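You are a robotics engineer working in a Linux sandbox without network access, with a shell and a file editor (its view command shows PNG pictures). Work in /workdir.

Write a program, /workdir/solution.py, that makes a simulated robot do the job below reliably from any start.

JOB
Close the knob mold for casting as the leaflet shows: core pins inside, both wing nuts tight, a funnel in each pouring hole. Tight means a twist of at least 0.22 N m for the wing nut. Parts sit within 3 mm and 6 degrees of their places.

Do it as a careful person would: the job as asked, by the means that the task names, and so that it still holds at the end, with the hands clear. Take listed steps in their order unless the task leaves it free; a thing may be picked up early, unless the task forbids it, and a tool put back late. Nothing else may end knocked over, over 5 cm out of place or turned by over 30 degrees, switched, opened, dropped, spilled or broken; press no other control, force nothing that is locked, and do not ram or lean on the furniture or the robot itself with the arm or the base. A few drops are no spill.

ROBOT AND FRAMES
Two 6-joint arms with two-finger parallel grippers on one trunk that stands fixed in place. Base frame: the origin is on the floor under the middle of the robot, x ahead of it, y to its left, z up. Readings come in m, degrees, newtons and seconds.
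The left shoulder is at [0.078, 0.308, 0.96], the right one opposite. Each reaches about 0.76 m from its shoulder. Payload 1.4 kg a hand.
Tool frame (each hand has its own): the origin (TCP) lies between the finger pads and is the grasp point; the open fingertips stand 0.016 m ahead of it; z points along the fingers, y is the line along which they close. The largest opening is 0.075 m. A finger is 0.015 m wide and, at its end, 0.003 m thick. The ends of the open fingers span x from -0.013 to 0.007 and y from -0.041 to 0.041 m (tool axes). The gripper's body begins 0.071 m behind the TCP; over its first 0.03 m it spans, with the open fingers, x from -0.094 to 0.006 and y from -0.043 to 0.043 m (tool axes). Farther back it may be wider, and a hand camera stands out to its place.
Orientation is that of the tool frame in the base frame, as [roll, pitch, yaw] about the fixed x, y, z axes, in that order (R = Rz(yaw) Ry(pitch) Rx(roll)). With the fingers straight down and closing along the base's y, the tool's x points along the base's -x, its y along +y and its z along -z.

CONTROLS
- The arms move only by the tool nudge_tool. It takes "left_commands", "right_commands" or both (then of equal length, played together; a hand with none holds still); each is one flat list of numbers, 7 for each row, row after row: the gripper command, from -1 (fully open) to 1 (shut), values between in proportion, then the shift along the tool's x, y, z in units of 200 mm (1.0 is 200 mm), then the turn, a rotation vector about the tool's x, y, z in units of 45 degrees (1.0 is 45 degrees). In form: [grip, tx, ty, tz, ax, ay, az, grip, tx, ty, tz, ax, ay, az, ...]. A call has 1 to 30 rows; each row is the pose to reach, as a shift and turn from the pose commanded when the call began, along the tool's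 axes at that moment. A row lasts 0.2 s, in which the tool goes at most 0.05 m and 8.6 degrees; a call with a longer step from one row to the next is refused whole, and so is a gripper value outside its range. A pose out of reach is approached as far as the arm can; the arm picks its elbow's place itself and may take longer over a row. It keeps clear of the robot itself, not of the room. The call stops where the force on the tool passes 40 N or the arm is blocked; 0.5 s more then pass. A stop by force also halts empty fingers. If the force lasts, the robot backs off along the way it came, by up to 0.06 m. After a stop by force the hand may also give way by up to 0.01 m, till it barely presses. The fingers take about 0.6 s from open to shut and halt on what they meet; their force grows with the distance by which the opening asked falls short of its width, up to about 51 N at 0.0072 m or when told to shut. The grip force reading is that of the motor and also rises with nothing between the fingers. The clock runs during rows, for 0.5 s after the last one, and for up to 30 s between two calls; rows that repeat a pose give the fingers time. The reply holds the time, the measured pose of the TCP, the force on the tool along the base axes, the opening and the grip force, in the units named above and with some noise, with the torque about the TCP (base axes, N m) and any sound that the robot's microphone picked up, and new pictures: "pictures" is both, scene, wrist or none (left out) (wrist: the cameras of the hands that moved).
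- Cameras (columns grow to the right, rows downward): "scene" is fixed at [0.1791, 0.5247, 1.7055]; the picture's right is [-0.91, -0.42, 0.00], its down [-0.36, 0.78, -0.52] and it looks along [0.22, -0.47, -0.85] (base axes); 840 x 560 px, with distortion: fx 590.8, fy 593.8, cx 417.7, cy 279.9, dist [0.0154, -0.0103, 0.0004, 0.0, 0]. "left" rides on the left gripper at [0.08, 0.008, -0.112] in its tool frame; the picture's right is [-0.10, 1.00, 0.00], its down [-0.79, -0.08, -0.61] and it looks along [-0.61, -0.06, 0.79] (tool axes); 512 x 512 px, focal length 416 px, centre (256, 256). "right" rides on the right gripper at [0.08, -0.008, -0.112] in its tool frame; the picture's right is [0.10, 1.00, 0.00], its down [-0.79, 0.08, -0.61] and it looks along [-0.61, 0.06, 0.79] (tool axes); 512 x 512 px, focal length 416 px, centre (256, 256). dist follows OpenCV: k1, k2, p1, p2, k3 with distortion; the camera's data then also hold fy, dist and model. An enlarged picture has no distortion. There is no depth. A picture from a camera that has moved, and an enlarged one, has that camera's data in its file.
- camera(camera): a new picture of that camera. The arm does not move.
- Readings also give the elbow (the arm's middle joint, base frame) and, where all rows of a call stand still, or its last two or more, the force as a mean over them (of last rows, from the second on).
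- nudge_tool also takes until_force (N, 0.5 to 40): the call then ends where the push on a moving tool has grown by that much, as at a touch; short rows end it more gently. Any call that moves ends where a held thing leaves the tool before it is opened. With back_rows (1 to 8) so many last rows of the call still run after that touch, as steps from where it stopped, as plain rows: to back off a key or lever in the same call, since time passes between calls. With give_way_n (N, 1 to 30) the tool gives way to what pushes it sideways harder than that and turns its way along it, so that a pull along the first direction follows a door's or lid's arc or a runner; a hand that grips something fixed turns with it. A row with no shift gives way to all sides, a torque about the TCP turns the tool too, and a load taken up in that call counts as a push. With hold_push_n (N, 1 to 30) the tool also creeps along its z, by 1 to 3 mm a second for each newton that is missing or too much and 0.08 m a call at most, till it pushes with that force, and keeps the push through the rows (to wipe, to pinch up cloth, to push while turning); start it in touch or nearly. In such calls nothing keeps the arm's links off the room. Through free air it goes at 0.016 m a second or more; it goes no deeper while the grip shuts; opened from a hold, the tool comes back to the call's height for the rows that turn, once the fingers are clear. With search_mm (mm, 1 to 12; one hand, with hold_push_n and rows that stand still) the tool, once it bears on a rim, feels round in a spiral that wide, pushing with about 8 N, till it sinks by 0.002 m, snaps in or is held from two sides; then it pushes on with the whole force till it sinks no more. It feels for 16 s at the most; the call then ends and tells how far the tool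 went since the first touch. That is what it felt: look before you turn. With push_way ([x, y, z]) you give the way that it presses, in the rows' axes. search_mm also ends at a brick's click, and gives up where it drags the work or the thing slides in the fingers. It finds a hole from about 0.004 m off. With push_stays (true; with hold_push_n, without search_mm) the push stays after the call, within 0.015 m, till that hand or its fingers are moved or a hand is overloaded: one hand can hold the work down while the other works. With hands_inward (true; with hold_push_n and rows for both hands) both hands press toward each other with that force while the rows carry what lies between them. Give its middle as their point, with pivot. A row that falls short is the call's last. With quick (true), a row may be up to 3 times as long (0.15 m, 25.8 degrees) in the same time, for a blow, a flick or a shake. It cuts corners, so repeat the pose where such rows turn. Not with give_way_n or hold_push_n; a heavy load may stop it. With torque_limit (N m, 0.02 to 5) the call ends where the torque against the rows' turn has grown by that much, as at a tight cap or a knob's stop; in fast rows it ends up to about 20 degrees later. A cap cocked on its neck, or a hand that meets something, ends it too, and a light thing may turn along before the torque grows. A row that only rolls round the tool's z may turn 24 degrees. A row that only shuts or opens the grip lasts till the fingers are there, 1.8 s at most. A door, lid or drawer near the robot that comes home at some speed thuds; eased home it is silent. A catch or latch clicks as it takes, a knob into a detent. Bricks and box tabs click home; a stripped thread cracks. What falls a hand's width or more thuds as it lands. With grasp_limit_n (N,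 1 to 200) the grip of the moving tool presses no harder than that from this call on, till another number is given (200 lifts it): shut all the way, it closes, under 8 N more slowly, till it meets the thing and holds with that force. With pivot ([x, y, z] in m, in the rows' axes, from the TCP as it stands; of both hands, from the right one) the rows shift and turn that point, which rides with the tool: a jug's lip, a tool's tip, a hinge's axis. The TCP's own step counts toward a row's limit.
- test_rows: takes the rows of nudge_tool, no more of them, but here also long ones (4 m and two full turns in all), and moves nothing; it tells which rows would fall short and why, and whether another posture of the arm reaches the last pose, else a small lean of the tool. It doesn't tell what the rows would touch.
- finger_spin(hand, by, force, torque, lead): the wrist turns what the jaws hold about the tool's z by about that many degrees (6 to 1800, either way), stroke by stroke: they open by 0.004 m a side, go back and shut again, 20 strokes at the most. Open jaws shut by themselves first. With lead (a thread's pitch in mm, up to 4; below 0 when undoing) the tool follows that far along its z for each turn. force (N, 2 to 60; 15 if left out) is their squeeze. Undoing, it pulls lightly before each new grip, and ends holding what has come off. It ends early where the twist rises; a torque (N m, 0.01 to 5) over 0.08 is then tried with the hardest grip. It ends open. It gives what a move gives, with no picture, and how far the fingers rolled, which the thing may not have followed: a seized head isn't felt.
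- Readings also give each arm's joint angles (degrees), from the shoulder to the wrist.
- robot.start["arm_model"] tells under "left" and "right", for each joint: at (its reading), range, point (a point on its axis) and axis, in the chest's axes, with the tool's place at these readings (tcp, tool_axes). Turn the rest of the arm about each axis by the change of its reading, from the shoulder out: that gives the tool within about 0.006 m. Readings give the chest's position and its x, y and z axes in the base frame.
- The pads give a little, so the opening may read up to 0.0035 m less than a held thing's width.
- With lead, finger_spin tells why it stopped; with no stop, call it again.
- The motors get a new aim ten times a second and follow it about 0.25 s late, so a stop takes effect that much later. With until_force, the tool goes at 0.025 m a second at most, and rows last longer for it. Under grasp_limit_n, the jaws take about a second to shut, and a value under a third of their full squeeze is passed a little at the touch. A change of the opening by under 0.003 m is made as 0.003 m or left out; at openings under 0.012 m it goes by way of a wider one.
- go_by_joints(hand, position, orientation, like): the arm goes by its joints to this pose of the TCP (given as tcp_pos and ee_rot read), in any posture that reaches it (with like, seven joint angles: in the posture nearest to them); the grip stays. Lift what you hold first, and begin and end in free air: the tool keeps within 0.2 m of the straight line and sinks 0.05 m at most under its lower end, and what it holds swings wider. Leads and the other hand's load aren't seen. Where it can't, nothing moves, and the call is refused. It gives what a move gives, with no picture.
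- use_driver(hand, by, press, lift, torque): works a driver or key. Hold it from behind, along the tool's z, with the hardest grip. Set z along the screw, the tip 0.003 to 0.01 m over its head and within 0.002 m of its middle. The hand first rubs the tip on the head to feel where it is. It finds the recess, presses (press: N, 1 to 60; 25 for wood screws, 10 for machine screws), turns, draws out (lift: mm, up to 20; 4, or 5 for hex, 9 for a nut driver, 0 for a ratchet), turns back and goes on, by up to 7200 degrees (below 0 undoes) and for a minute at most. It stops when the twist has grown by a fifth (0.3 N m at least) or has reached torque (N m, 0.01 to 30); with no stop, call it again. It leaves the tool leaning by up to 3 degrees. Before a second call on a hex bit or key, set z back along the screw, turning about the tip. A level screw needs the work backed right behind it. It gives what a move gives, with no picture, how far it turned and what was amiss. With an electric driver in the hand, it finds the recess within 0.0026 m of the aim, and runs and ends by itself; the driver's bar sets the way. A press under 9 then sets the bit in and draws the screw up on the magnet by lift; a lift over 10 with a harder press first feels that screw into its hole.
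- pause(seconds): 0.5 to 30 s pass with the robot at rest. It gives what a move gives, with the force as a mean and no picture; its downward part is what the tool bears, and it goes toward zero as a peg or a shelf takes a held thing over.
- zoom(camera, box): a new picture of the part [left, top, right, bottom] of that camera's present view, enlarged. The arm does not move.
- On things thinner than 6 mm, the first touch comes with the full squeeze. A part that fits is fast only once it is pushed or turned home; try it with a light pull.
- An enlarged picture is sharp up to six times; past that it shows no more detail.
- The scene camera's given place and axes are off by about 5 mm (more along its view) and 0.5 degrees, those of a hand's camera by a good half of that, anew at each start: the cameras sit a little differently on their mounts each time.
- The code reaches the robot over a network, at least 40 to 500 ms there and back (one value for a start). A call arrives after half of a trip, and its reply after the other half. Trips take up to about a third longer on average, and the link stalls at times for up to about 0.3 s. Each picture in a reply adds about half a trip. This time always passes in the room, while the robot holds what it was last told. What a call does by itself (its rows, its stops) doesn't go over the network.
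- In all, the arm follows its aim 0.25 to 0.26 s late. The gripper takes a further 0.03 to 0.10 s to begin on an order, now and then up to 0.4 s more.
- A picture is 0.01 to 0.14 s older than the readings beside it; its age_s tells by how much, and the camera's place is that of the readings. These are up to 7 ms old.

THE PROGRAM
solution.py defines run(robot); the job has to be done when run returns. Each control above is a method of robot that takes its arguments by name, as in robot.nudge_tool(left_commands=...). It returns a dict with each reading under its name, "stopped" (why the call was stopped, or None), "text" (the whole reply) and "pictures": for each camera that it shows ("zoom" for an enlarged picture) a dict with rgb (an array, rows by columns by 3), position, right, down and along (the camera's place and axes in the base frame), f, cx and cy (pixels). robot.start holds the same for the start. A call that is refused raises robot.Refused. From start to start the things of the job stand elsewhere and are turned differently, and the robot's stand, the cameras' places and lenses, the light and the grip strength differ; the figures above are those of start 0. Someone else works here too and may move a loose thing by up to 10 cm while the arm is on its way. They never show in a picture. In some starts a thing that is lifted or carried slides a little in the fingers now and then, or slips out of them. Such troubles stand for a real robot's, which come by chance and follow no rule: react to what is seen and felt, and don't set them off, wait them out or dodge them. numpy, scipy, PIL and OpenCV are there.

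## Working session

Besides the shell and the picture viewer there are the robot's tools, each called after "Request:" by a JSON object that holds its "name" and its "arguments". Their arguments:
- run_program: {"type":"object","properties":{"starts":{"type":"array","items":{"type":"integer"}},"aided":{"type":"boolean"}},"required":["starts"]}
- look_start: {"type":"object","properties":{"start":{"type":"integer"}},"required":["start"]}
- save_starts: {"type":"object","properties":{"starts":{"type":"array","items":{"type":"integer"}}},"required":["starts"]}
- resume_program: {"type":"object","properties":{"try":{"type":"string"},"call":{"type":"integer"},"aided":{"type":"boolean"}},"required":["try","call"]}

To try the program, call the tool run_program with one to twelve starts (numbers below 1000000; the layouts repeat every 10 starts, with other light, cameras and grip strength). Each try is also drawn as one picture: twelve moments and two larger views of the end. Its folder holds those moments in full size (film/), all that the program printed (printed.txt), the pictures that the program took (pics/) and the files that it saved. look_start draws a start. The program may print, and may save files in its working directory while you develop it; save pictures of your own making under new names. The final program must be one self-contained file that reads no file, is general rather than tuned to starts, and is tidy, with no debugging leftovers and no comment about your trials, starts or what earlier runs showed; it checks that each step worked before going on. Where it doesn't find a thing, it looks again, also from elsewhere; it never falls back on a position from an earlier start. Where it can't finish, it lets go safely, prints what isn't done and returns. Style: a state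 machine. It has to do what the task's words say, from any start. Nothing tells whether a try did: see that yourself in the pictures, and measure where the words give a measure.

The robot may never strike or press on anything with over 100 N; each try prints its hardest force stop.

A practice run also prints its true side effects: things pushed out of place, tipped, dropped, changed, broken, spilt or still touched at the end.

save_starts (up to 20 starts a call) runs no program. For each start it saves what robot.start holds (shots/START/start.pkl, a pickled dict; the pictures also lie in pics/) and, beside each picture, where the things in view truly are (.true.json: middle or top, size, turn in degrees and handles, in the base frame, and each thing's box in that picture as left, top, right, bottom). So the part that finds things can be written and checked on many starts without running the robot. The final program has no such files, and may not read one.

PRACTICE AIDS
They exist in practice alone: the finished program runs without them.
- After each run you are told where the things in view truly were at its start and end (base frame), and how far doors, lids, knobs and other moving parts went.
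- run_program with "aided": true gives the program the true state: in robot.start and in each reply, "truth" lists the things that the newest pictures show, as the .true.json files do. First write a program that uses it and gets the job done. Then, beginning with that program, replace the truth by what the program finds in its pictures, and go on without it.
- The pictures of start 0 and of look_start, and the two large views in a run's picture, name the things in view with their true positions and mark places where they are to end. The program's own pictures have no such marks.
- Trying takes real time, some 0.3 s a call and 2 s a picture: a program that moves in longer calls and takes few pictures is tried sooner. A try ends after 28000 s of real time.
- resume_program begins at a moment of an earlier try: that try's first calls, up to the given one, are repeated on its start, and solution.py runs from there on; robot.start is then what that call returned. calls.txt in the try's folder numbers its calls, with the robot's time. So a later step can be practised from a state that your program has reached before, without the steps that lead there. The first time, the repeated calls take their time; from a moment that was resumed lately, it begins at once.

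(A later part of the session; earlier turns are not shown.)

```bash
cd /workdir && cat src/g_arm.py src/h_room.py src/i_plan.py
```

```text
# ---------------------------------------------------------------- one arm

class Setback(Exception):
    """A step did not work out."""


class Arm:
    """An arm and its camera. Poses are true ones; joint angles are as the motors read them."""

    MOUNTS = {'left': ((-28.45, -31.38, 91.8), (80.3, 7.9, -111.6)),
              'right': ((-30.56, -27.78, 81.12), (80.3, -7.9, -111.0))}
    SWING = np.array([1.3, 2.0, 1.8, 1.8, 1.8, 1.8]) * DEG       # enough to take up a joint's friction and play

    def __init__(self, robot, hand):
        self.robot, self.hand = robot, hand
        self.chain = Chain(robot.start, hand)
        self.reply = robot.start
        self.errors = np.zeros(12)      # joint offsets, shift of the foot, turn of the tool
        self.mount = frame(rot(np.array(self.MOUNTS[hand][0]) * DEG), np.array(self.MOUNTS[hand][1]) * MM)
        self.aim = self.read()          # the joints as last commanded
        self.friction = np.array([0.25, 0.7, 0.55, 0.42, 0.42, 0.42]) * DEG     # how far a motor trails its aim
        self.droop, self.droop_gain = np.zeros(6), np.full(6, 0.5)              # and how far it is off besides
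        self.grip = -1.0
        self.load = None                # the thing in the fingers, and its pose in the tool's frame

    # -- readings

    def value(self, name):
        return np.array(self.reply[f'{self.hand}_{name}'], float)

    def read(self):
        R = Rotation.from_euler('xyz', self.value('ee_rot'), degrees=True).as_matrix()
        return self.chain.solve(frame(R, self.value('tcp_pos')))

    def opening(self):
        return float(self.value('opening'))

    def pose(self, q=None):
        q, e = self.read() if q is None else q, self.errors
        return shift(*e[6:9]) @ self.chain.pose(q + e[:6]) @ frame(rot(e[9:]))

    def joints(self, T):
        e = self.errors
        return self.chain.solve(shift(*-e[6:9]) @ T @ frame(rot(-e[9:]))) - e[:6]

    def room(self, T):
        """How far (radians) the arm is from a joint's limit, or from meeting itself, at each pose."""
        q = self.joints(T)
        limits = np.minimum(self.chain.room(q), self.chain.room(q + self.errors[:6]))
        return np.minimum(limits, (self.chain.clearance(q, T) - 0.085) / 0.15)

    # -- pictures

    def picture(self, points=None, least=96):
        """A picture from the hand, enlarged to the given points; the hand itself is noted as being in the way."""
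        T = self.pose()
        camera = T @ self.mount
        box = None
        if points is not None:
            whole = View(self.robot.start['pictures'][self.hand], camera)
            pixels = np.clip(whole.project(points), 0, 511)
            side = float(np.clip(np.ptp(pixels, axis=0).max(), least, 512))
            corner = np.clip((pixels.min(0) + pixels.max(0) - side) / 2, 0, 512 - side)
            box = [int(v) for v in (*corner, *(corner + side))] if side < 440 else None
        if box:
            view = View(self.robot.zoom(camera=self.hand, box=box)['pictures']['zoom'], camera)
        else:
            view = View(self.robot.camera(camera=self.hand)['pictures'][self.hand], camera)
        view.screens.append((self, gripper_solids(self.opening()), T, 1.0 * MM))
        return view

    # -- motion

    def follow(self, motor, aim):
        """Where the motors come to stand for an aim."""
        return np.clip(motor, aim - self.droop - self.friction, aim - self.droop + self.friction)

    def send(self, steps, **options):
        """One call, with a row for each step (a pose in the frame of the tool as last commanded)."""
        rows = [(self.grip, *(step[:3, 3] / 0.2), *(rotvec(step[:3, :3]) / (45 * DEG))) for step in steps]
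        self.reply = self.robot.nudge_tool(**{f'{self.hand}_commands': np.ravel(rows).tolist()}, **options)
        if self.load and 'left the tool' in (self.reply['stopped'] or ''):
            self.lost_track()
            raise Setback(f'the {self.load[0].kind.name} slipped out of the fingers')
        return self.reply['stopped']

    def play(self, aims, free=True, **options):
        """Run through aims for the joints, one to a row. Returns why the run was stopped, if it was."""
        rows, last = [], self.aim
        pace = 3 if options.get('quick') else 1
        for q in aims:
            way = gap(self.chain.pose(q), self.chain.pose(last)) / pace
            count = int(max(1, np.ceil(norm(way[:3]) / 0.045), np.ceil(norm(way[3:]) / (8 * DEG))))
            rows += [last + (q - last) * (i + 1) / count for i in range(count)]
            last = q
        motor, side = self.read(), np.zeros(6)
        for first in range(0, len(rows), 30):
            back = inv(self.chain.pose(self.aim))
            stopped = self.send([back @ self.chain.pose(q) for q in rows[first:first + 30]], **options)
            if stopped or 'out of reach' in self.reply['text']:
                self.lost_track()
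                return stopped or 'out of reach'
            for self.aim in rows[first:first + 30]:
                before, motor = motor, self.follow(motor, self.aim)
                side = np.where(motor != before, np.sign(motor - before), side)
        if free:
            miss = np.abs(side) * (motor - self.read())
            self.droop += self.droop_gain * miss
            self.friction = np.clip(self.friction + 0.12 * side * miss * (self.droop_gain < 0.3), 0.1 * DEG, 1.5 * DEG)
            self.droop_gain = np.where(side != 0, np.maximum(0.55 * self.droop_gain, 0.2), self.droop_gain)
        return None

    def lost_track(self):
        self.aim = self.read()
        self.droop_gain = np.full(6, 0.9)

    def feel(self):
        """Bear down and feel round for a hole; then tell the arm to stand where that has left it."""
        self.send([np.eye(4)], hold_push_n=9, search_mm=3, push_way=self.way(-EZ))
        self.reply = self.robot.go_by_joints(hand=self.hand, position=self.value('tcp_pos').tolist(),
                                             orientation=self.value('ee_rot').tolist(),
                                             like=self.value('joint angles').tolist())
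        self.lost_track()

    def lead(self, path):
        """The aims that take the joints along a path, in spite of their friction."""
        motor, aim, aims = self.read(), self.aim, []
        for q in path:
            aim = np.where(np.abs(q - motor) > 0.04 * DEG, q + self.droop + np.sign(q - motor) * self.friction, aim)
            motor = self.follow(motor, aim)
            aims.append(aim)
        return aims

    def sides(self, T):
        """The way that each joint turns on the way down to a pose; idle ones turn so as to undo each other."""
        q = self.joints(T)
        down, jacobian = q - self.joints(raised(T, 0.02)), self.chain.jacobian(q)
        sides = np.where(down < 0, -1.0, 1.0)
        sides[[0, 4, 5]] = 1, -np.sign(jacobian[:3, 0] @ jacobian[:3, 4]), 1
        return sides

    def stroke(self, T, sides, height=20 * MM, **options):
        """Swing up and come down to a pose, with each joint coming from its side: this repeats closely."""
        q, over = self.joints(T), self.joints(raised(T, height))
        path = [over - sides * self.SWING] * 2 + [over - sides * self.SWING / 2, over, (over + q) / 2, q]
        rise = self.lead([over, over]) if self.pose()[2, 3] < T[2, 3] + height / 2 else []
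        return self.play(rise + [p + self.droop + sides * self.friction for p in path], **options)

    def way(self, direction):
        """The direction in the rows' axes that takes the tool along a true direction."""
        T = self.pose()
        there = self.chain.pose(self.joints(shift(*(5 * MM * np.asarray(direction))) @ T))
        return unit(apply(inv(self.chain.pose(self.joints(T))), there[:3, 3])).tolist()

    def line(self, a, b, step=25 * MM):
        """Joint angles along the straight line between two poses, without the first."""
        way = gap(b, a)
        count = int(max(1, np.ceil(norm(way[:3]) / step), np.ceil(norm(way[3:]) / (5 * DEG))))
        return list(self.joints(np.array([moved(a, way * (i + 1) / count) for i in range(count)])))

    def glide(self, T, step=25 * MM, **options):
        return self.play(self.lead(self.line(self.pose(), T, step)), **options)

    def reach(self, T, within=1.0 * MM, tries=3):
        """Glide to a pose in free air, and again while it is missed."""
        for _ in range(tries):
            if self.glide(T, 12 * MM):
                return False
            if norm(gap(self.pose(), T)[:3]) < within:
                return True
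        return False

    def set_opening(self, opening, **options):
        self.grip = float(np.clip(1 - 2 * opening / 0.075, -1, 1))
        return self.play([self.aim], free=False, **options)


def calibrate(arms, sightings, landmark):
    """Fit the arms' errors and a level landmark's place to sightings (arm, joints, pose in the camera's frame).

    Returns the landmark's pose and how badly each sighting fits."""
    doubt = np.r_[np.tile(np.r_[np.full(6, 2 * DEG), 5 * MM, 5 * MM, 12 * MM, np.full(3, 0.7 * DEG)], len(arms)), 1, 1, 1]

    def misses(x):
        for arm, errors in zip(arms, x[:-3].reshape(-1, 12)):
            arm.errors = errors
        place = moved(landmark, np.r_[x[-3:-1], 0, 0, 0, x[-1]])
        return np.array([gap(arm.pose(q) @ arm.mount @ seen, place) for arm, q, seen in sightings]) \
            / np.repeat([1.5 * MM, 0.35 * DEG], 3)

    x = np.r_[np.concatenate([arm.errors for arm in arms]), 0, 0, 0]
    for tolerance in (1e4, 1e4, 4, 4, 4):
        miss = misses(x)
        slope = np.stack([(misses(x + 1e-5 * e) - miss) / 1e-5 for e in np.eye(len(x))], -1)
        weight = (1 + (miss ** 2).mean(1) / tolerance) ** -0.5
        A, b = (slope * weight[:, None, None]).reshape(-1, len(x)), (miss * weight[:, None]).ravel()
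        x = x - np.linalg.solve(A.T @ A + np.diag(doubt ** -2.0), A.T @ b + x / doubt ** 2)
    return moved(landmark, np.r_[x[-3:-1], 0, 0, 0, x[-1]]), np.sqrt((misses(x) ** 2).mean(1))


# ---------------------------------------------------------------- what stands on the table

class Thing:
    def __init__(self, kind, pose):
        self.kind, self.pose, self.shape = kind, pose, kind.shape
        self.seat = None        # its pose on the base, once it is put in

    def middle(self):
        return apply(self.pose, self.kind.middle)

    def corners(self, margin=0.0):
        """The corners of a box around the thing."""
        low, high = self.kind.corners.min(0) - margin, self.kind.corners.max(0) + margin
        return apply(self.pose, list(product(*zip(low, high))))


class Relief:
    """How high things stand over each spot of the table."""

    CELL, ORIGIN, SIZE = 2 * MM, np.array([-0.1, -0.9]), (560, 920)

    def __init__(self, things, board):
        self.board = board
        self.height = np.full(self.SIZE, TABLE_Z, np.float32)
        self.spots = np.stack(np.mgrid[:self.SIZE[0], :self.SIZE[1]], -1) * self.CELL + self.ORIGIN
        across = np.abs((self.spots - board[:2, 3]) @ board[:2, 1])
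        self.height[across > 0.365] = TABLE_Z + 0.1         # whatever stands beside the board
        self.height[across > 0.64] = 2.0                    # the table may end at a wall
        self.height[self.spots[..., 0] < 0.15] = 0.9        # the robot's own stand
        for thing in things:
            for hull in thing.kind.shape.hulls:
                self._raise(hull, thing.pose)
        self.grown = [cv2.dilate(self.height, cv2.getStructuringElement(cv2.MORPH_ELLIPSE, (size, size)))
                      for size in (3, 7, 15)]

    def floor(self, height):
        """Take every spot to be filled up to a height."""
        self.grown = [np.maximum(grown, np.float32(height)) for grown in self.grown]

    def _cells(self, points):
        return tuple(np.clip((points[..., k] - float(self.ORIGIN[k])) / self.CELL + 0.5, 0, self.SIZE[k] - 1)
                     .astype(np.int32) for k in range(2))

    def _raise(self, hull, T):
        i, j = self._cells(apply(T, hull.corners))
        window = np.s_[i.min():i.max() + 1, j.min():j.max() + 1]
        normals = hull.planes[:, :3] @ T[:3, :3].T
        up = np.where(np.abs(normals[:, 2]) < 1e-6, 1e-6, normals[:, 2])
        bound = (normals @ T[:3, 3] - hull.planes[:, 3] + 0.3 * MM - self.spots[window] @ normals[:, :2].T) / up
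        top, bottom = bound[..., up > 0].min(-1), bound[..., up < 0].max(-1)
        self.height[window] = np.where(top >= bottom, np.maximum(self.height[window], top), self.height[window])

    def at(self, points, level=0):
        return self.grown[level][self._cells(np.asarray(points))]

    def lift(self, thing):
        """How far a thing has to be raised to rest on the relief, as far as an error of measurement can explain."""
        corners = apply(thing.pose, thing.kind.corners)
        gaps = corners[:, 2] - self.height[self._cells(corners)]
        gaps = gaps[gaps > -7 * MM]
        return float(np.clip(-gaps.min(), -6 * MM, 7 * MM)) if len(gaps) else 0.0

    def gaps(self, poses, points, margins=0.0):
        """For each pose, the least height of its points over the relief, grown by 2, 6 and 14 mm."""
        gaps = np.zeros((len(poses), 3))
        points = np.c_[points, np.ones(len(points))].astype(np.float32)
        for first in range(0, len(poses), 200):
            world = points @ np.asarray(poses[first:first + 200], np.float32)[:, :3].transpose(0, 2, 1)
            i, j = self._cells(world)
            cells, bottom = i * self.SIZE[1] + j, world[..., 2] - np.float32(margins)
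            for level, grown in enumerate(self.grown):
                gaps[first:first + 200, level] = (bottom - grown.take(cells)).min(1)
        return gaps

    def crowding(self, poses, opening):
        """A cost for each pose of the hand, infinite where it would touch something."""
        points = gripper_points(opening)
        far = np.linalg.norm(points - (0, 0, 0.015), axis=1) - opening / 2
        margins = 0.04 * np.maximum(far, 0)
        gaps = np.zeros((len(poses), 3))
        for some in (np.s_[::23], np.s_[::1]):
            free = gaps[:, 0] >= 0
            gaps[free] = self.gaps(poses[free], points[some], margins[some])
        return np.where(gaps[:, 0] < 0, np.inf, 3.0 * (gaps[:, 1] < 0) + 0.7 * (gaps[:, 2] < 0))


# ---------------------------------------------------------------- choosing arm, grasp and way

def strain(arm, poses):
    """A cost for working at each pose of the tool, infinite where the arm can't."""
    room = np.minimum(arm.room(poses), arm.room(raised(poses, 25 * MM)) + 2 * DEG) / DEG
    lean = np.arccos(np.clip(-poses[..., 2, 2], -1, 1)) / DEG
    return np.where((room < 3) | (lean > 66), np.inf, np.maximum(14 - room, 0) ** 2 / 40 + (lean / 35) ** 2)


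class Station:
    """A place where a part is taken up or let go: for each arm and grasp, the best pose of the tool and its cost."""

    def __init__(self, arms, relief, grasps, poses, costs=0.0, slack=0.0):
        tools = np.asarray(poses)[:, None] @ np.array([grasp.pose for grasp in grasps])
        level = np.abs(tools[..., 2, 1]) < np.sin(30 * DEG)
        table = np.array([np.where(level, strain(arm, tools), np.inf) for arm in arms]) + np.reshape(costs, (-1, 1))
        openings = np.array([grasp.opening for grasp in grasps])
        for opening in set(openings):
            asked = np.isfinite(table).any(0) & (openings == opening)
            table[:, asked] += relief.crowding(raised(tools[asked], slack), opening)
        self.costs, best = table.min(1), table.argmin(1)
        self.tools, self.parts = tools[best, np.arange(len(grasps))], np.asarray(poses)[best]


class Leg:
    """One carry: the arm, its grasp, and the part's pose at the end, which is either its seat or a stop on the mat."""

    def __init__(self, arm, grasp, end, final, cost):
        self.arm, self.grasp, self.end, self.final, self.cost = arm, grasp, end, final, cost


def flattest(kind, T):
    """The pose of a lying part that is free to roll, rolled so that the axis it is pinched along is level."""
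    if not (kind.round or kind is NUT) or not 25 * DEG < tilt(T) < 155 * DEG:
        return T
    side, axis = unit(np.cross(EZ, T[:3, 2])), T[:3, 2]
    pinched = frame(np.column_stack([np.cross(side, axis), side, axis]), T[:3, 3])
    return pinched @ turn(EZ, np.pi / 2) if kind is NUT else pinched


def equals(kind, T):
    """All the poses that a part at T could be said to have."""
    T = flattest(kind, T)
    return T @ (kind.twins[::12] if kind.round and 25 * DEG < tilt(T) < 155 * DEG else kind.twins)


def free_spots(relief, kind, arms):
    """Places on the mat with room for the part: (pose of the spot, its cost), a few turns at each of a few places."""
    x, y, yaw = (a.ravel() for a in np.meshgrid(np.arange(-0.14, 0.14, 0.015), np.arange(-0.3, 0.31, 0.015),
                                                np.arange(12) * np.pi / 6))
    half = np.ptp(apply(kind.rests[0][0], kind.corners), axis=0)[:2] / 2
    footprint = np.array([(u, v, 0) for u in np.linspace(-1, 1, 13) * half[0] for v in np.linspace(-1, 1, 5) * half[1]])
    spots = np.tile(np.eye(4), (len(x), 1, 1))
    spots[:, :3, :3], spots[:, 0, 3], spots[:, 1, 3] = Rotation.from_euler('z', yaw).as_matrix(), x, y
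    on_mat = (np.abs(footprint @ spots[:, :2, :3].transpose(0, 2, 1) + spots[:, None, :2, 3]) < (0.15, 0.32)).all((1, 2))
    spots, yaw = relief.board @ spots[on_mat], yaw[on_mat]
    gaps = relief.gaps(spots, footprint)
    clutter = cv2.GaussianBlur(np.clip(relief.height - MAT_Z, 0, 0.05), (0, 0), 18)[relief._cells(spots[:, :3, 3])]
    chosen = []
    for arm in arms:
        reach = np.linalg.norm(spots[:, :2, 3] - arm.chain.foot[:2], axis=1)
        cost = np.where(gaps[:, 1] < -MM, np.inf, 300 * clutter + (gaps[:, 2] < -MM) + ((reach - 0.39) / 0.08) ** 2)
        for angle in set(yaw):
            left = np.where(yaw == angle, cost, np.inf)
            for _ in range(3):
                best = left.argmin()
                if np.isfinite(left[best]):
                    chosen.append((spots[best], min(0.3 * left[best], 3.0)))
                left[np.linalg.norm(spots[:, :2, 3] - spots[best, :2, 3], axis=1) < 0.09] = np.inf
    return chosen


def plan_carry(arms, relief, kind, grasps, outset, goal):
    """The first leg of the cheapest way to a station, by way of the mat where need be.

    outset is the cost of beginning with each arm and grasp."""
    extra = np.array([grasp.cost for grasp in grasps])
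    ending = goal.costs + np.where([grasp.final for grasp in grasps], 0, np.inf)
    options = [(ending, goal, True)]
    if (outset + extra + ending).min() > 9:
        stops = []
        for spot, spot_cost in free_spots(relief, kind, arms):
            for rest, puts in kind.rests:
                take = Station(arms, relief, grasps, equals(kind, spot @ rest))
                poses = [T for put in puts for T in equals(kind, spot @ put)]
                put = take if len(puts) == 1 else Station(arms, relief, grasps, poses, [2 * tilt(T) for T in poses])
                stops.append((take, put, spot_cost + 6))
        onward = ending
        for _ in range(3):
            options[1:] = [(put.costs + cost + (take.costs + extra + onward).min(), put, False)
                           for take, put, cost in stops]
            onward = np.min([costs for costs, _, _ in options], axis=0)
    costs, station, final = min(options, key=lambda option: (outset + extra + option[0]).min())
    total = outset + extra + costs
    best = np.unravel_index(total.argmin(), total.shape)
    if not np.isfinite(total[best]):
        return None
    return Leg(arms[best[0]], grasps[best[1]], station.parts[best], final, float(total[best]))
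```

```bash
cd /workdir && cat src/k_cell.py src/p_nuts.py
```

```text
# ---------------------------------------------------------------- the two arms at the table

def tool_turn(yaw, pitch=0.0, roll=0.0):
    """The tool pointing down, leant by pitch toward its camera's far side and by roll sideways."""
    return turn(EZ, yaw * DEG) @ turn(EY, -pitch * DEG) @ turn(EX, roll * DEG) @ turn(EY, np.pi)


def note(*words):
    pass


def trace(tag, view, items):
    pass


class Cell:
    """Both arms and all that is known to stand on the table; moves the arms clear of it."""

    def __init__(self, robot):
        self.robot = robot
        self.arms = [Arm(robot, hand) for hand in ('left', 'right')]
        self.base, self.board, self.leaflet = (Thing(kind, shift(0.38, 0.1, MAT_Z)) for kind in (BASE, BOARD, LEAFLET))
        self.things = [self.base, self.board, self.leaflet]
        self.place_board(self.board.pose)
        self.sightings = []
        self.working = set(self.arms)

    def relief(self, *without):
        held = [arm.load[0] for arm in self.arms if arm.load]
        return Relief([t for t in self.things if t not in without and t not in held], self.board.pose)

    def screen(self, view, *without):
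        """Note in a view which things may hide others."""
        view.screens = [screen for screen in view.screens if not isinstance(screen[0], Thing)] \
            + [(t, t.shape, t.pose, 0.7 * MM) for t in self.things if t not in (self.board, self.leaflet, *without)]
        return view

    # -- moving

    def route(self, arm, T, relief):
        """Joint angles that lead to a pose: up, across and down, no higher than need be."""
        points = gripper_points(round(arm.opening(), 3))[::2]
        if arm.load:
            thing, hold = arm.load
            points = np.vstack([points, apply(hold, thing.kind.corners), apply(hold, thing.kind.shape.edges[::3, :3])])
        start = arm.pose()
        low, high = arm.chain.range.T + ((4 * DEG,), (-4 * DEG,))
        best = None
        for lift in np.arange(0, 0.3, 0.025):
            level = min(start[2, 3], T[2, 3]) + lift
            a, b = (raised(P, max(0.0, level - P[2, 3])) for P in (start, T))
            up, down = np.clip(arm.line(start, a), low, high), np.clip(arm.line(T, b), low, high)
            count = int(np.abs(down[-1] - up[-1]).max() / (3 * DEG)) + 2
            bulge = np.sin(np.linspace(0, np.pi, count))[:, None].clip(0) ** 0.6 * (0, 1, -1.3, 0.3, 0, 0)
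            for stretch in np.arange(0, 41, 10) * DEG:
                across = np.clip(np.linspace(up[-1], down[-1], count) + stretch * bulge, low, high)
                poses = np.array([arm.pose(q) for q in across])
                clear = arm.chain.clearance(across, poses)
                if clear.min() >= min(0.1, clear[0], clear[-1]):
                    break
            least = relief.gaps(poses, points)[:, 2].min()
            if best is None or least > best[0]:
                best = least, [*up[:-1], *across[::2], *down[::-1], arm.joints(T)]
            if least > 15 * MM:
                break
        return best[1]

    def travel(self, arm, T, relief=None):
        for other in self.working - {arm}:
            self.park(other)
        self.working.add(arm)
        return arm.play(arm.lead(self.route(arm, T, relief or self.relief())))

    def park(self, arm):
        foot = arm.chain.foot
        y = np.clip(self.board.pose[1, 3] + 0.45 * np.sign(foot[1]), foot[1] - 0.15, foot[1] + 0.15)
        out = unit((0.19, y - foot[1], 0))
        T = shift(*(foot[:2] + 0.23 * out[:2]), 0.97) @ tool_turn(heading(out) / DEG)
        arm.play(arm.lead(self.route(arm, T, self.relief())))
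        self.working.discard(arm)

    # -- looking

    def outlooks(self, arm, target, distances, relief, pixel=(0, -0.2)):
        """Poses of the tool from which its camera has a point in view."""
        way = arm.mount[:3, :3] @ unit((*pixel, 1))
        poses = np.array([shift(*target) @ tool_turn(yaw, pitch, roll) @ shift(*-(arm.mount[:3, 3] + distance * way))
                          for yaw in range(-180, 180, 20) for pitch in range(-30, 31, 15) for roll in (-25, 0, 25)
                          for distance in distances])
        poses = poses[arm.room(poses) > 8 * DEG]
        points = gripper_points(0.075)[::2]
        return poses[relief.gaps(poses, points)[:, 2] > 30 * MM]

    def sight_base(self, view, starts, radius):
        """The base's pose as one picture has it, or None."""
        fits = []
        for _ in range(2):
            fits += [fit_pose([view], BASE.shape, T, spread(15, 4), 6 * MM)
                     for _, T in search_pose(view, BASE.shape, starts, radius, level=False, keep=4)]
            fit = max(fits, key=lambda f: f.support * min(f.count, 350), default=None)
            note('sight', fit and (round(fit.support, 2), fit.count))
            if fit is None or fit.support > 0.85:
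                break
            starts, radius = [fit.pose @ turn(EZ, angle * DEG) for angle in range(-6, 7, 2)], 0.02
        return fit.pose if fit and fit.support > 0.72 and fit.count > 200 else None

    def place_board(self, T):
        """Note where the board lies, and keep clear of the leaflet that leans behind it."""
        self.board.pose = frame(rot(EZ * wrap(heading(T[:3, 0]), np.pi)), (*T[:2, 3], MAT_Z))
        self.leaflet.pose = self.board.pose @ shift(0.205, 0, TABLE_Z - MAT_Z)

    def find_base(self, x, y):
        """Look for the base around a spot of the table."""
        relief = self.relief()
        relief.floor(0.88)
        arm = self.overlook(np.array([x, y, MAT_Z]), relief, 0.37)
        if arm is None:
            return False
        view = arm.picture()
        starts = [shift(x + dx, y + dy, MAT_Z) @ turn(EZ, yaw * DEG)
                  for dx, dy in product(np.arange(-0.14, 0.15, 0.07), repeat=2) for yaw in range(0, 180, 8)]
        T = self.sight_base(view, starts, 0.045)
        if T is None:
            return False
        self.sightings = [(arm, arm.read(), inv(view.pose) @ T)]
        self.base.pose, _ = calibrate(self.arms, self.sightings, frame(levelled(T)[:3, :3], (*T[:2, 3], MAT_Z)))
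        self.place_board(self.base.pose @ turn(EZ, np.pi / 2))
        return True

    def learn(self, arm):
        """Learn where an arm and its camera truly are from pictures of the base."""
        relief = self.relief()
        relief.floor(0.86)
        poses = self.outlooks(arm, self.base.middle(), (0.26, 0.34), relief)
        joints = arm.joints(poses)
        apart = np.full(len(poses), np.inf)
        views, mount, good = [], arm.mount, 0
        choice = np.abs(joints - np.median(joints, 0)).sum(1).argmin()
        while good < 7 and len(views) < good + 4:
            apart = np.minimum(apart, np.linalg.norm((joints - joints[choice]) * (2, 2, 1.5, 1, 1, 0.6), axis=1))
            self.travel(arm, poses[choice], relief)
            views.append(arm.picture())
            turns = [self.base.pose @ turn(EZ, angle * DEG) for angle in range(-8, 9, 2)]
            T = self.sight_base(views[-1], turns, 0.05 if good < 2 else 0.025)
            if T is not None:
                self.sightings.append((arm, arm.read(), inv(views[-1].pose) @ T))
                self.base.pose, misses = calibrate(self.arms, self.sightings, self.base.pose)
                good = sum(miss < 2 and by is arm for miss, (by, _, _) in zip(misses, self.sightings))
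            choice = apart.argmax()
        for view in views:
            view.pose, view.screens = mount, []
        fit = max((fit_pose(views, finger_lines(arm.opening()), shift(*start), spread(3, 0.3), 5 * MM, None, np.eye(4))
                   for start in 4 * MM * np.vstack([np.eye(3), -np.eye(3)])), key=lambda f: f.support)
        arm.mount = shift(*-fit.pose[:3, 3]) @ mount
        self.base.pose, misses = calibrate(self.arms, self.sightings, self.base.pose)
        note(arm.hand, 'mount', fit.support, gap(fit.pose, np.eye(4)), (arm.errors[:6] / DEG).round(1).tolist(), arm.errors[6:], misses.round(1).tolist())
        return good >= 4

    def overlook(self, target, relief, distance=0.3, avoid=()):
        """Bring a camera over a point, as steeply as may be but not from the directions to avoid; returns its arm."""
        options = []
        for arm in self.arms:
            poses = self.outlooks(arm, target, (distance,), relief)
            rays = unit((poses @ arm.mount)[:, :3, 3] - target)
            cost = np.arccos(rays[:, 2]) + 0.3 * np.arccos(-poses[:, 2, 2]) + 0.15 * (arm not in self.working) \
                + 0.05 * np.abs(arm.joints(poses) - arm.read()).sum(1) + 2 * np.maximum(20 * DEG - arm.room(poses), 0)
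            for eye in avoid:
                cost += 2 * np.maximum(35 * DEG - np.arccos(np.clip(rays @ unit(eye - target), -1, 1)), 0)
            if len(poses):
                options.append((cost.min(), arm, poses[cost.argmin()]))
        if not options:
            return None
        _, arm, T = min(options, key=lambda option: option[0])
        self.travel(arm, T, relief)
        return arm

    def spot(self, arm, thing, radius):
        """Look at a resting thing from where the hand is, and note where it lies."""
        view = self.screen(arm.picture(thing.corners(radius)))
        kind, middle = thing.kind, thing.middle()
        turns = [0] if kind.round and tilt(thing.pose) < 15 * DEG else (0, -5, 5, -10, 10)
        if kind is NUT:
            turns = range(0, 360, 10)
        poses = [shift(*middle) @ turn(EZ, angle * DEG) @ shift(*-middle) @ thing.pose for angle in turns]
        if kind is NUT:
            poses = [shift(*middle[:2], MAT_Z) @ turn(EZ, a * DEG) @ kind.grounded(b) for a in turns for b in (0, 90, 117)]
        fits = [fit_pose([view], kind.shape, T, spread((20, 20, 1.0), 8 if kind is NUT else (0.7, 0.7, 10)), 3 * MM, own=thing)
                for _, T in search_pose(view, kind.shape, poses, radius, own=thing, keep=2)]
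        fit = max(fits, key=lambda f: f.support, default=None)
        if fit:
            note('spot', kind.name, fit.support, fit.count, gap(fit.pose, thing.pose))
            trace('spot', view, [(kind.shape, fit.pose)])
        if fit is None or fit.support < 0.5:
            return False
        thing.pose = fit.pose
        return True

    def seated(self, *kinds):
        return [thing for thing in self.things if thing.seat is not None and thing.kind in kinds]

    def mold(self):
        """The base and all that keeps still on it, as one shape."""
        shape = Shape().join(BASE.shape, np.eye(4))
        for thing in self.seated(PINK, PIN, TEAL, PLATE, FUNNEL):
            shape.join(thing.kind.shape, thing.seat)
        return shape

    def move_base(self, T):
        self.base.pose = T
        for thing in self.seated(*PARTS):
            thing.pose = T @ thing.seat

    def spot_mold(self, views, radius=0.0, doubt=5.0):
        """Measure where the mold stands."""
        shape, start = self.mold(), self.base.pose
        for view in views:
            self.screen(view, self.base, *self.seated(PINK, PIN, TEAL, PLATE, FUNNEL))
        starts = [start]
        if radius:
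            turns = [start @ turn(EZ, angle * DEG) for angle in range(-6, 7, 2)]
            starts = [T for _, T in search_pose(views[0], shape, turns, radius, keep=2)]
        prior = spread(doubt * np.array([1, 1, 0.6]), doubt * np.array([0.2, 0.2, 0.6]))
        fit = best_of(fit_pose(views, shape, T, prior, min(3, 1 + doubt) * MM) for T in starts)
        (fit.support < 0.75 or fit.count < 150 or norm(gap(fit.pose, start)[:3]) > 2.5 * MM) and note('mold', fit.support, fit.count, gap(fit.pose, start))
        if fit.support > 0.55:
            self.move_base(fit.pose)
        for view in views:
            self.screen(view)
        return fit.support > 0.55

    def spot_load(self, arm, view, fresh=False):
        """Measure how the thing in the fingers sits. Its distance is the least sure, so that is kept unless it slid."""
        thing, hold = arm.load
        tool = arm.pose()
        before = thing.pose = tool @ hold
        if thing.kind in (PINK, TEAL):
            thing.shape = thing.kind.shape.squeezed(min(1.0, (arm.opening() + 0.2 * MM) / (56 * MM)))
        prior = spread((3, 1.5, 3), (3, 5, 3), tool[:3, :3])
        fit = fit_pose([view], thing.shape, before, prior, 2 * MM, thing)
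        for pitches, rolls in ((range(-8, 9, 4), [0]), (range(-60, 61, 6), range(-18, 19, 6))):
            if fit.support < 0.75 or fresh and len(rolls) == 1:
                poses = [tool @ turn(EY, a * DEG) @ turn(EX, b * DEG) @ hold for a in pitches for b in rolls]
                found = search_pose(view, thing.shape, poses, 8 * MM, thing, level=False, keep=3)
                fit = best_of([fit, *(fit_pose([view], thing.shape, T, prior, 3 * MM, thing) for _, T in found)])
        step = gap(fit.pose, before)
        slid = np.linalg.norm(view.project(apply(fit.pose, thing.kind.corners))
                              - view.project(apply(before, thing.kind.corners)), axis=1).mean() / view.scale(thing.middle())
        (slid > 0.5 * MM or fit.support < 0.75) and note('load', fit.support, fit.count, slid / MM, np.r_[step[:3] @ tool[:3, :3], step[3:] @ tool[:3, :3]])
        if fit.support < 0.45:
            return False
        if fresh or slid > 0.5 * MM or not thing.kind.small:
            ray = unit(thing.middle() - view.pose[:3, 3])
            deeper = ray * np.dot(apply(fit.pose, thing.kind.middle) - thing.middle(), ray)
            thing.pose = shift(*(-0.5 * deeper * (thing.kind.small and slid < 2.5 * MM))) @ fit.pose
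            arm.load = thing, inv(tool) @ thing.pose
        return True


# ---------------------------------------------------------------- turning the wing nuts

class Fitter(Bench):
    """Turns a nut with both fingertips, a little apart, against its wings: half a turn to a stroke."""

    ROLLS = np.arange(105, -106, -15)
    PITCH = 1.25 * MM

    def circuit(self, arm, nut, height):
        """Poses of the tool for one stroke, each leaning outward as far as the arm needs; None if it can't."""
        centre = apply(self.base.pose, (*nut.seat[:2, 3], height + 9 * MM))
        out = unit((centre - arm.chain.foot) * (1, 1, 0))
        poses = np.array([[shift(*centre) @ turn(np.cross(out, EZ), lean * DEG) @ tool_turn(heading(out) / DEG + roll)
                           @ shift(3 * MM, 0, -15 * MM) for lean in range(0, 37, 2)] for roll in self.ROLLS])
        able = np.minimum(arm.room(poses), arm.room(raised(poses, 0.02)) + 2 * DEG) > 4 * DEG
        return poses[np.arange(len(poses)), able.argmax(1)] if able.any(1).all() else None

    def visit(self, nut):
        """Bring the better placed hand over a nut, and measure the nut's height and the way its wings point."""
        options = [(arm, self.circuit(arm, nut, nut.seat[2, 3])) for arm in self.arms]
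        options = [(arm, poses) for arm, poses in options if poses is not None]
        if not options:
            raise Setback('a wing nut is out of reach')
        arm, poses = min(options, key=lambda option: norm(nut.pose[:2, 3] - option[0].chain.foot[:2]))
        arm.grip = 1 - 2 * 0.026 / 0.075
        self.travel(arm, raised(poses[len(poses) // 2], 0.03))
        self.spot_nut(arm, nut)
        return arm

    def spot_nut(self, arm, nut):
        views = [arm.picture(), arm.picture(nut.corners(14 * MM))]
        if not self.spot_mold(views, 0.008):
            raise Setback('the mold is not where it was')
        found = search_pose(views[1], NUT.shape, [nut.pose @ turn(EZ, a * DEG) for a in range(0, 180, 8)], 4 * MM, nut, keep=3)
        fit = best_of(fit_pose(views[1:], NUT.shape, T, spread((0.03, 0.03, 3), (1, 1, 8)), 2.5 * MM, nut,
                               frame(T[:3, :3], nut.pose[:3, 3])) for _, T in found)
        on_base = inv(self.base.pose) @ fit.pose
        note('nut', fit.support, (on_base[:3, 3] / MM).round(1).tolist(), heading(fit.pose[:3, 0]) / DEG)
        trace('nut', views[1], [(NUT.shape, fit.pose), (self.mold(), self.base.pose)])
        if fit.support < 0.5:
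            self.things.remove(nut)
            raise Setback('a wing nut has left its stud')
        nut.seat = frame(flat(on_base)[:3, :3], (*nut.seat[:2, 3], on_base[2, 3]))
        nut.pose = self.base.pose @ nut.seat

    def engage(self, arm, nut):
        """Set the fingertips down behind the wings. Returns the poses that are left of this stroke."""
        poses = self.circuit(arm, nut, nut.seat[2, 3])
        behind = [(heading(T[:3, 1]) - heading(nut.pose[:3, 0])) % np.pi for T in poses]
        poses = poses[next(i for i, angle in enumerate(behind) if 62 * DEG < angle < 125 * DEG):]
        self.travel(arm, raised(poses[0], 0.022))
        arm.glide(poses[0], 12 * MM)
        return poses[1:]

    def run_down(self, arm, nut, strokes):
        """Turn a nut by so many strokes. Tells whether it met resistance."""
        poses = self.engage(arm, nut)
        for count in range(1, strokes + 1):
            stopped = arm.play(arm.lead(arm.joints(poses)), free=False, quick=True, torque_limit=0.2)
            note('stroke', count, arm.value('wrist_torque').tolist(), stopped)
            if stopped or count == strokes:
                break
            last, poses = poses[-1], self.circuit(arm, nut, nut.seat[2, 3] - count * self.PITCH / 2)
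            back = [last @ turn(EZ, -15 * DEG), *raised(poses[-2::-2], 0.022), raised(poses[0], 0.022)]
            arm.play(arm.lead(arm.joints(np.array(back))), quick=True)
            arm.glide(poses[0], 12 * MM)
            poses = poses[1:]
        self.disengage(arm)
        return bool(stopped)

    @staticmethod
    def disengage(arm):
        eased = arm.pose() @ turn(EZ, -12 * DEG)
        arm.play(arm.lead(arm.joints(np.array([eased, raised(eased, 0.015), raised(eased, 0.03)]))), free=False)
```

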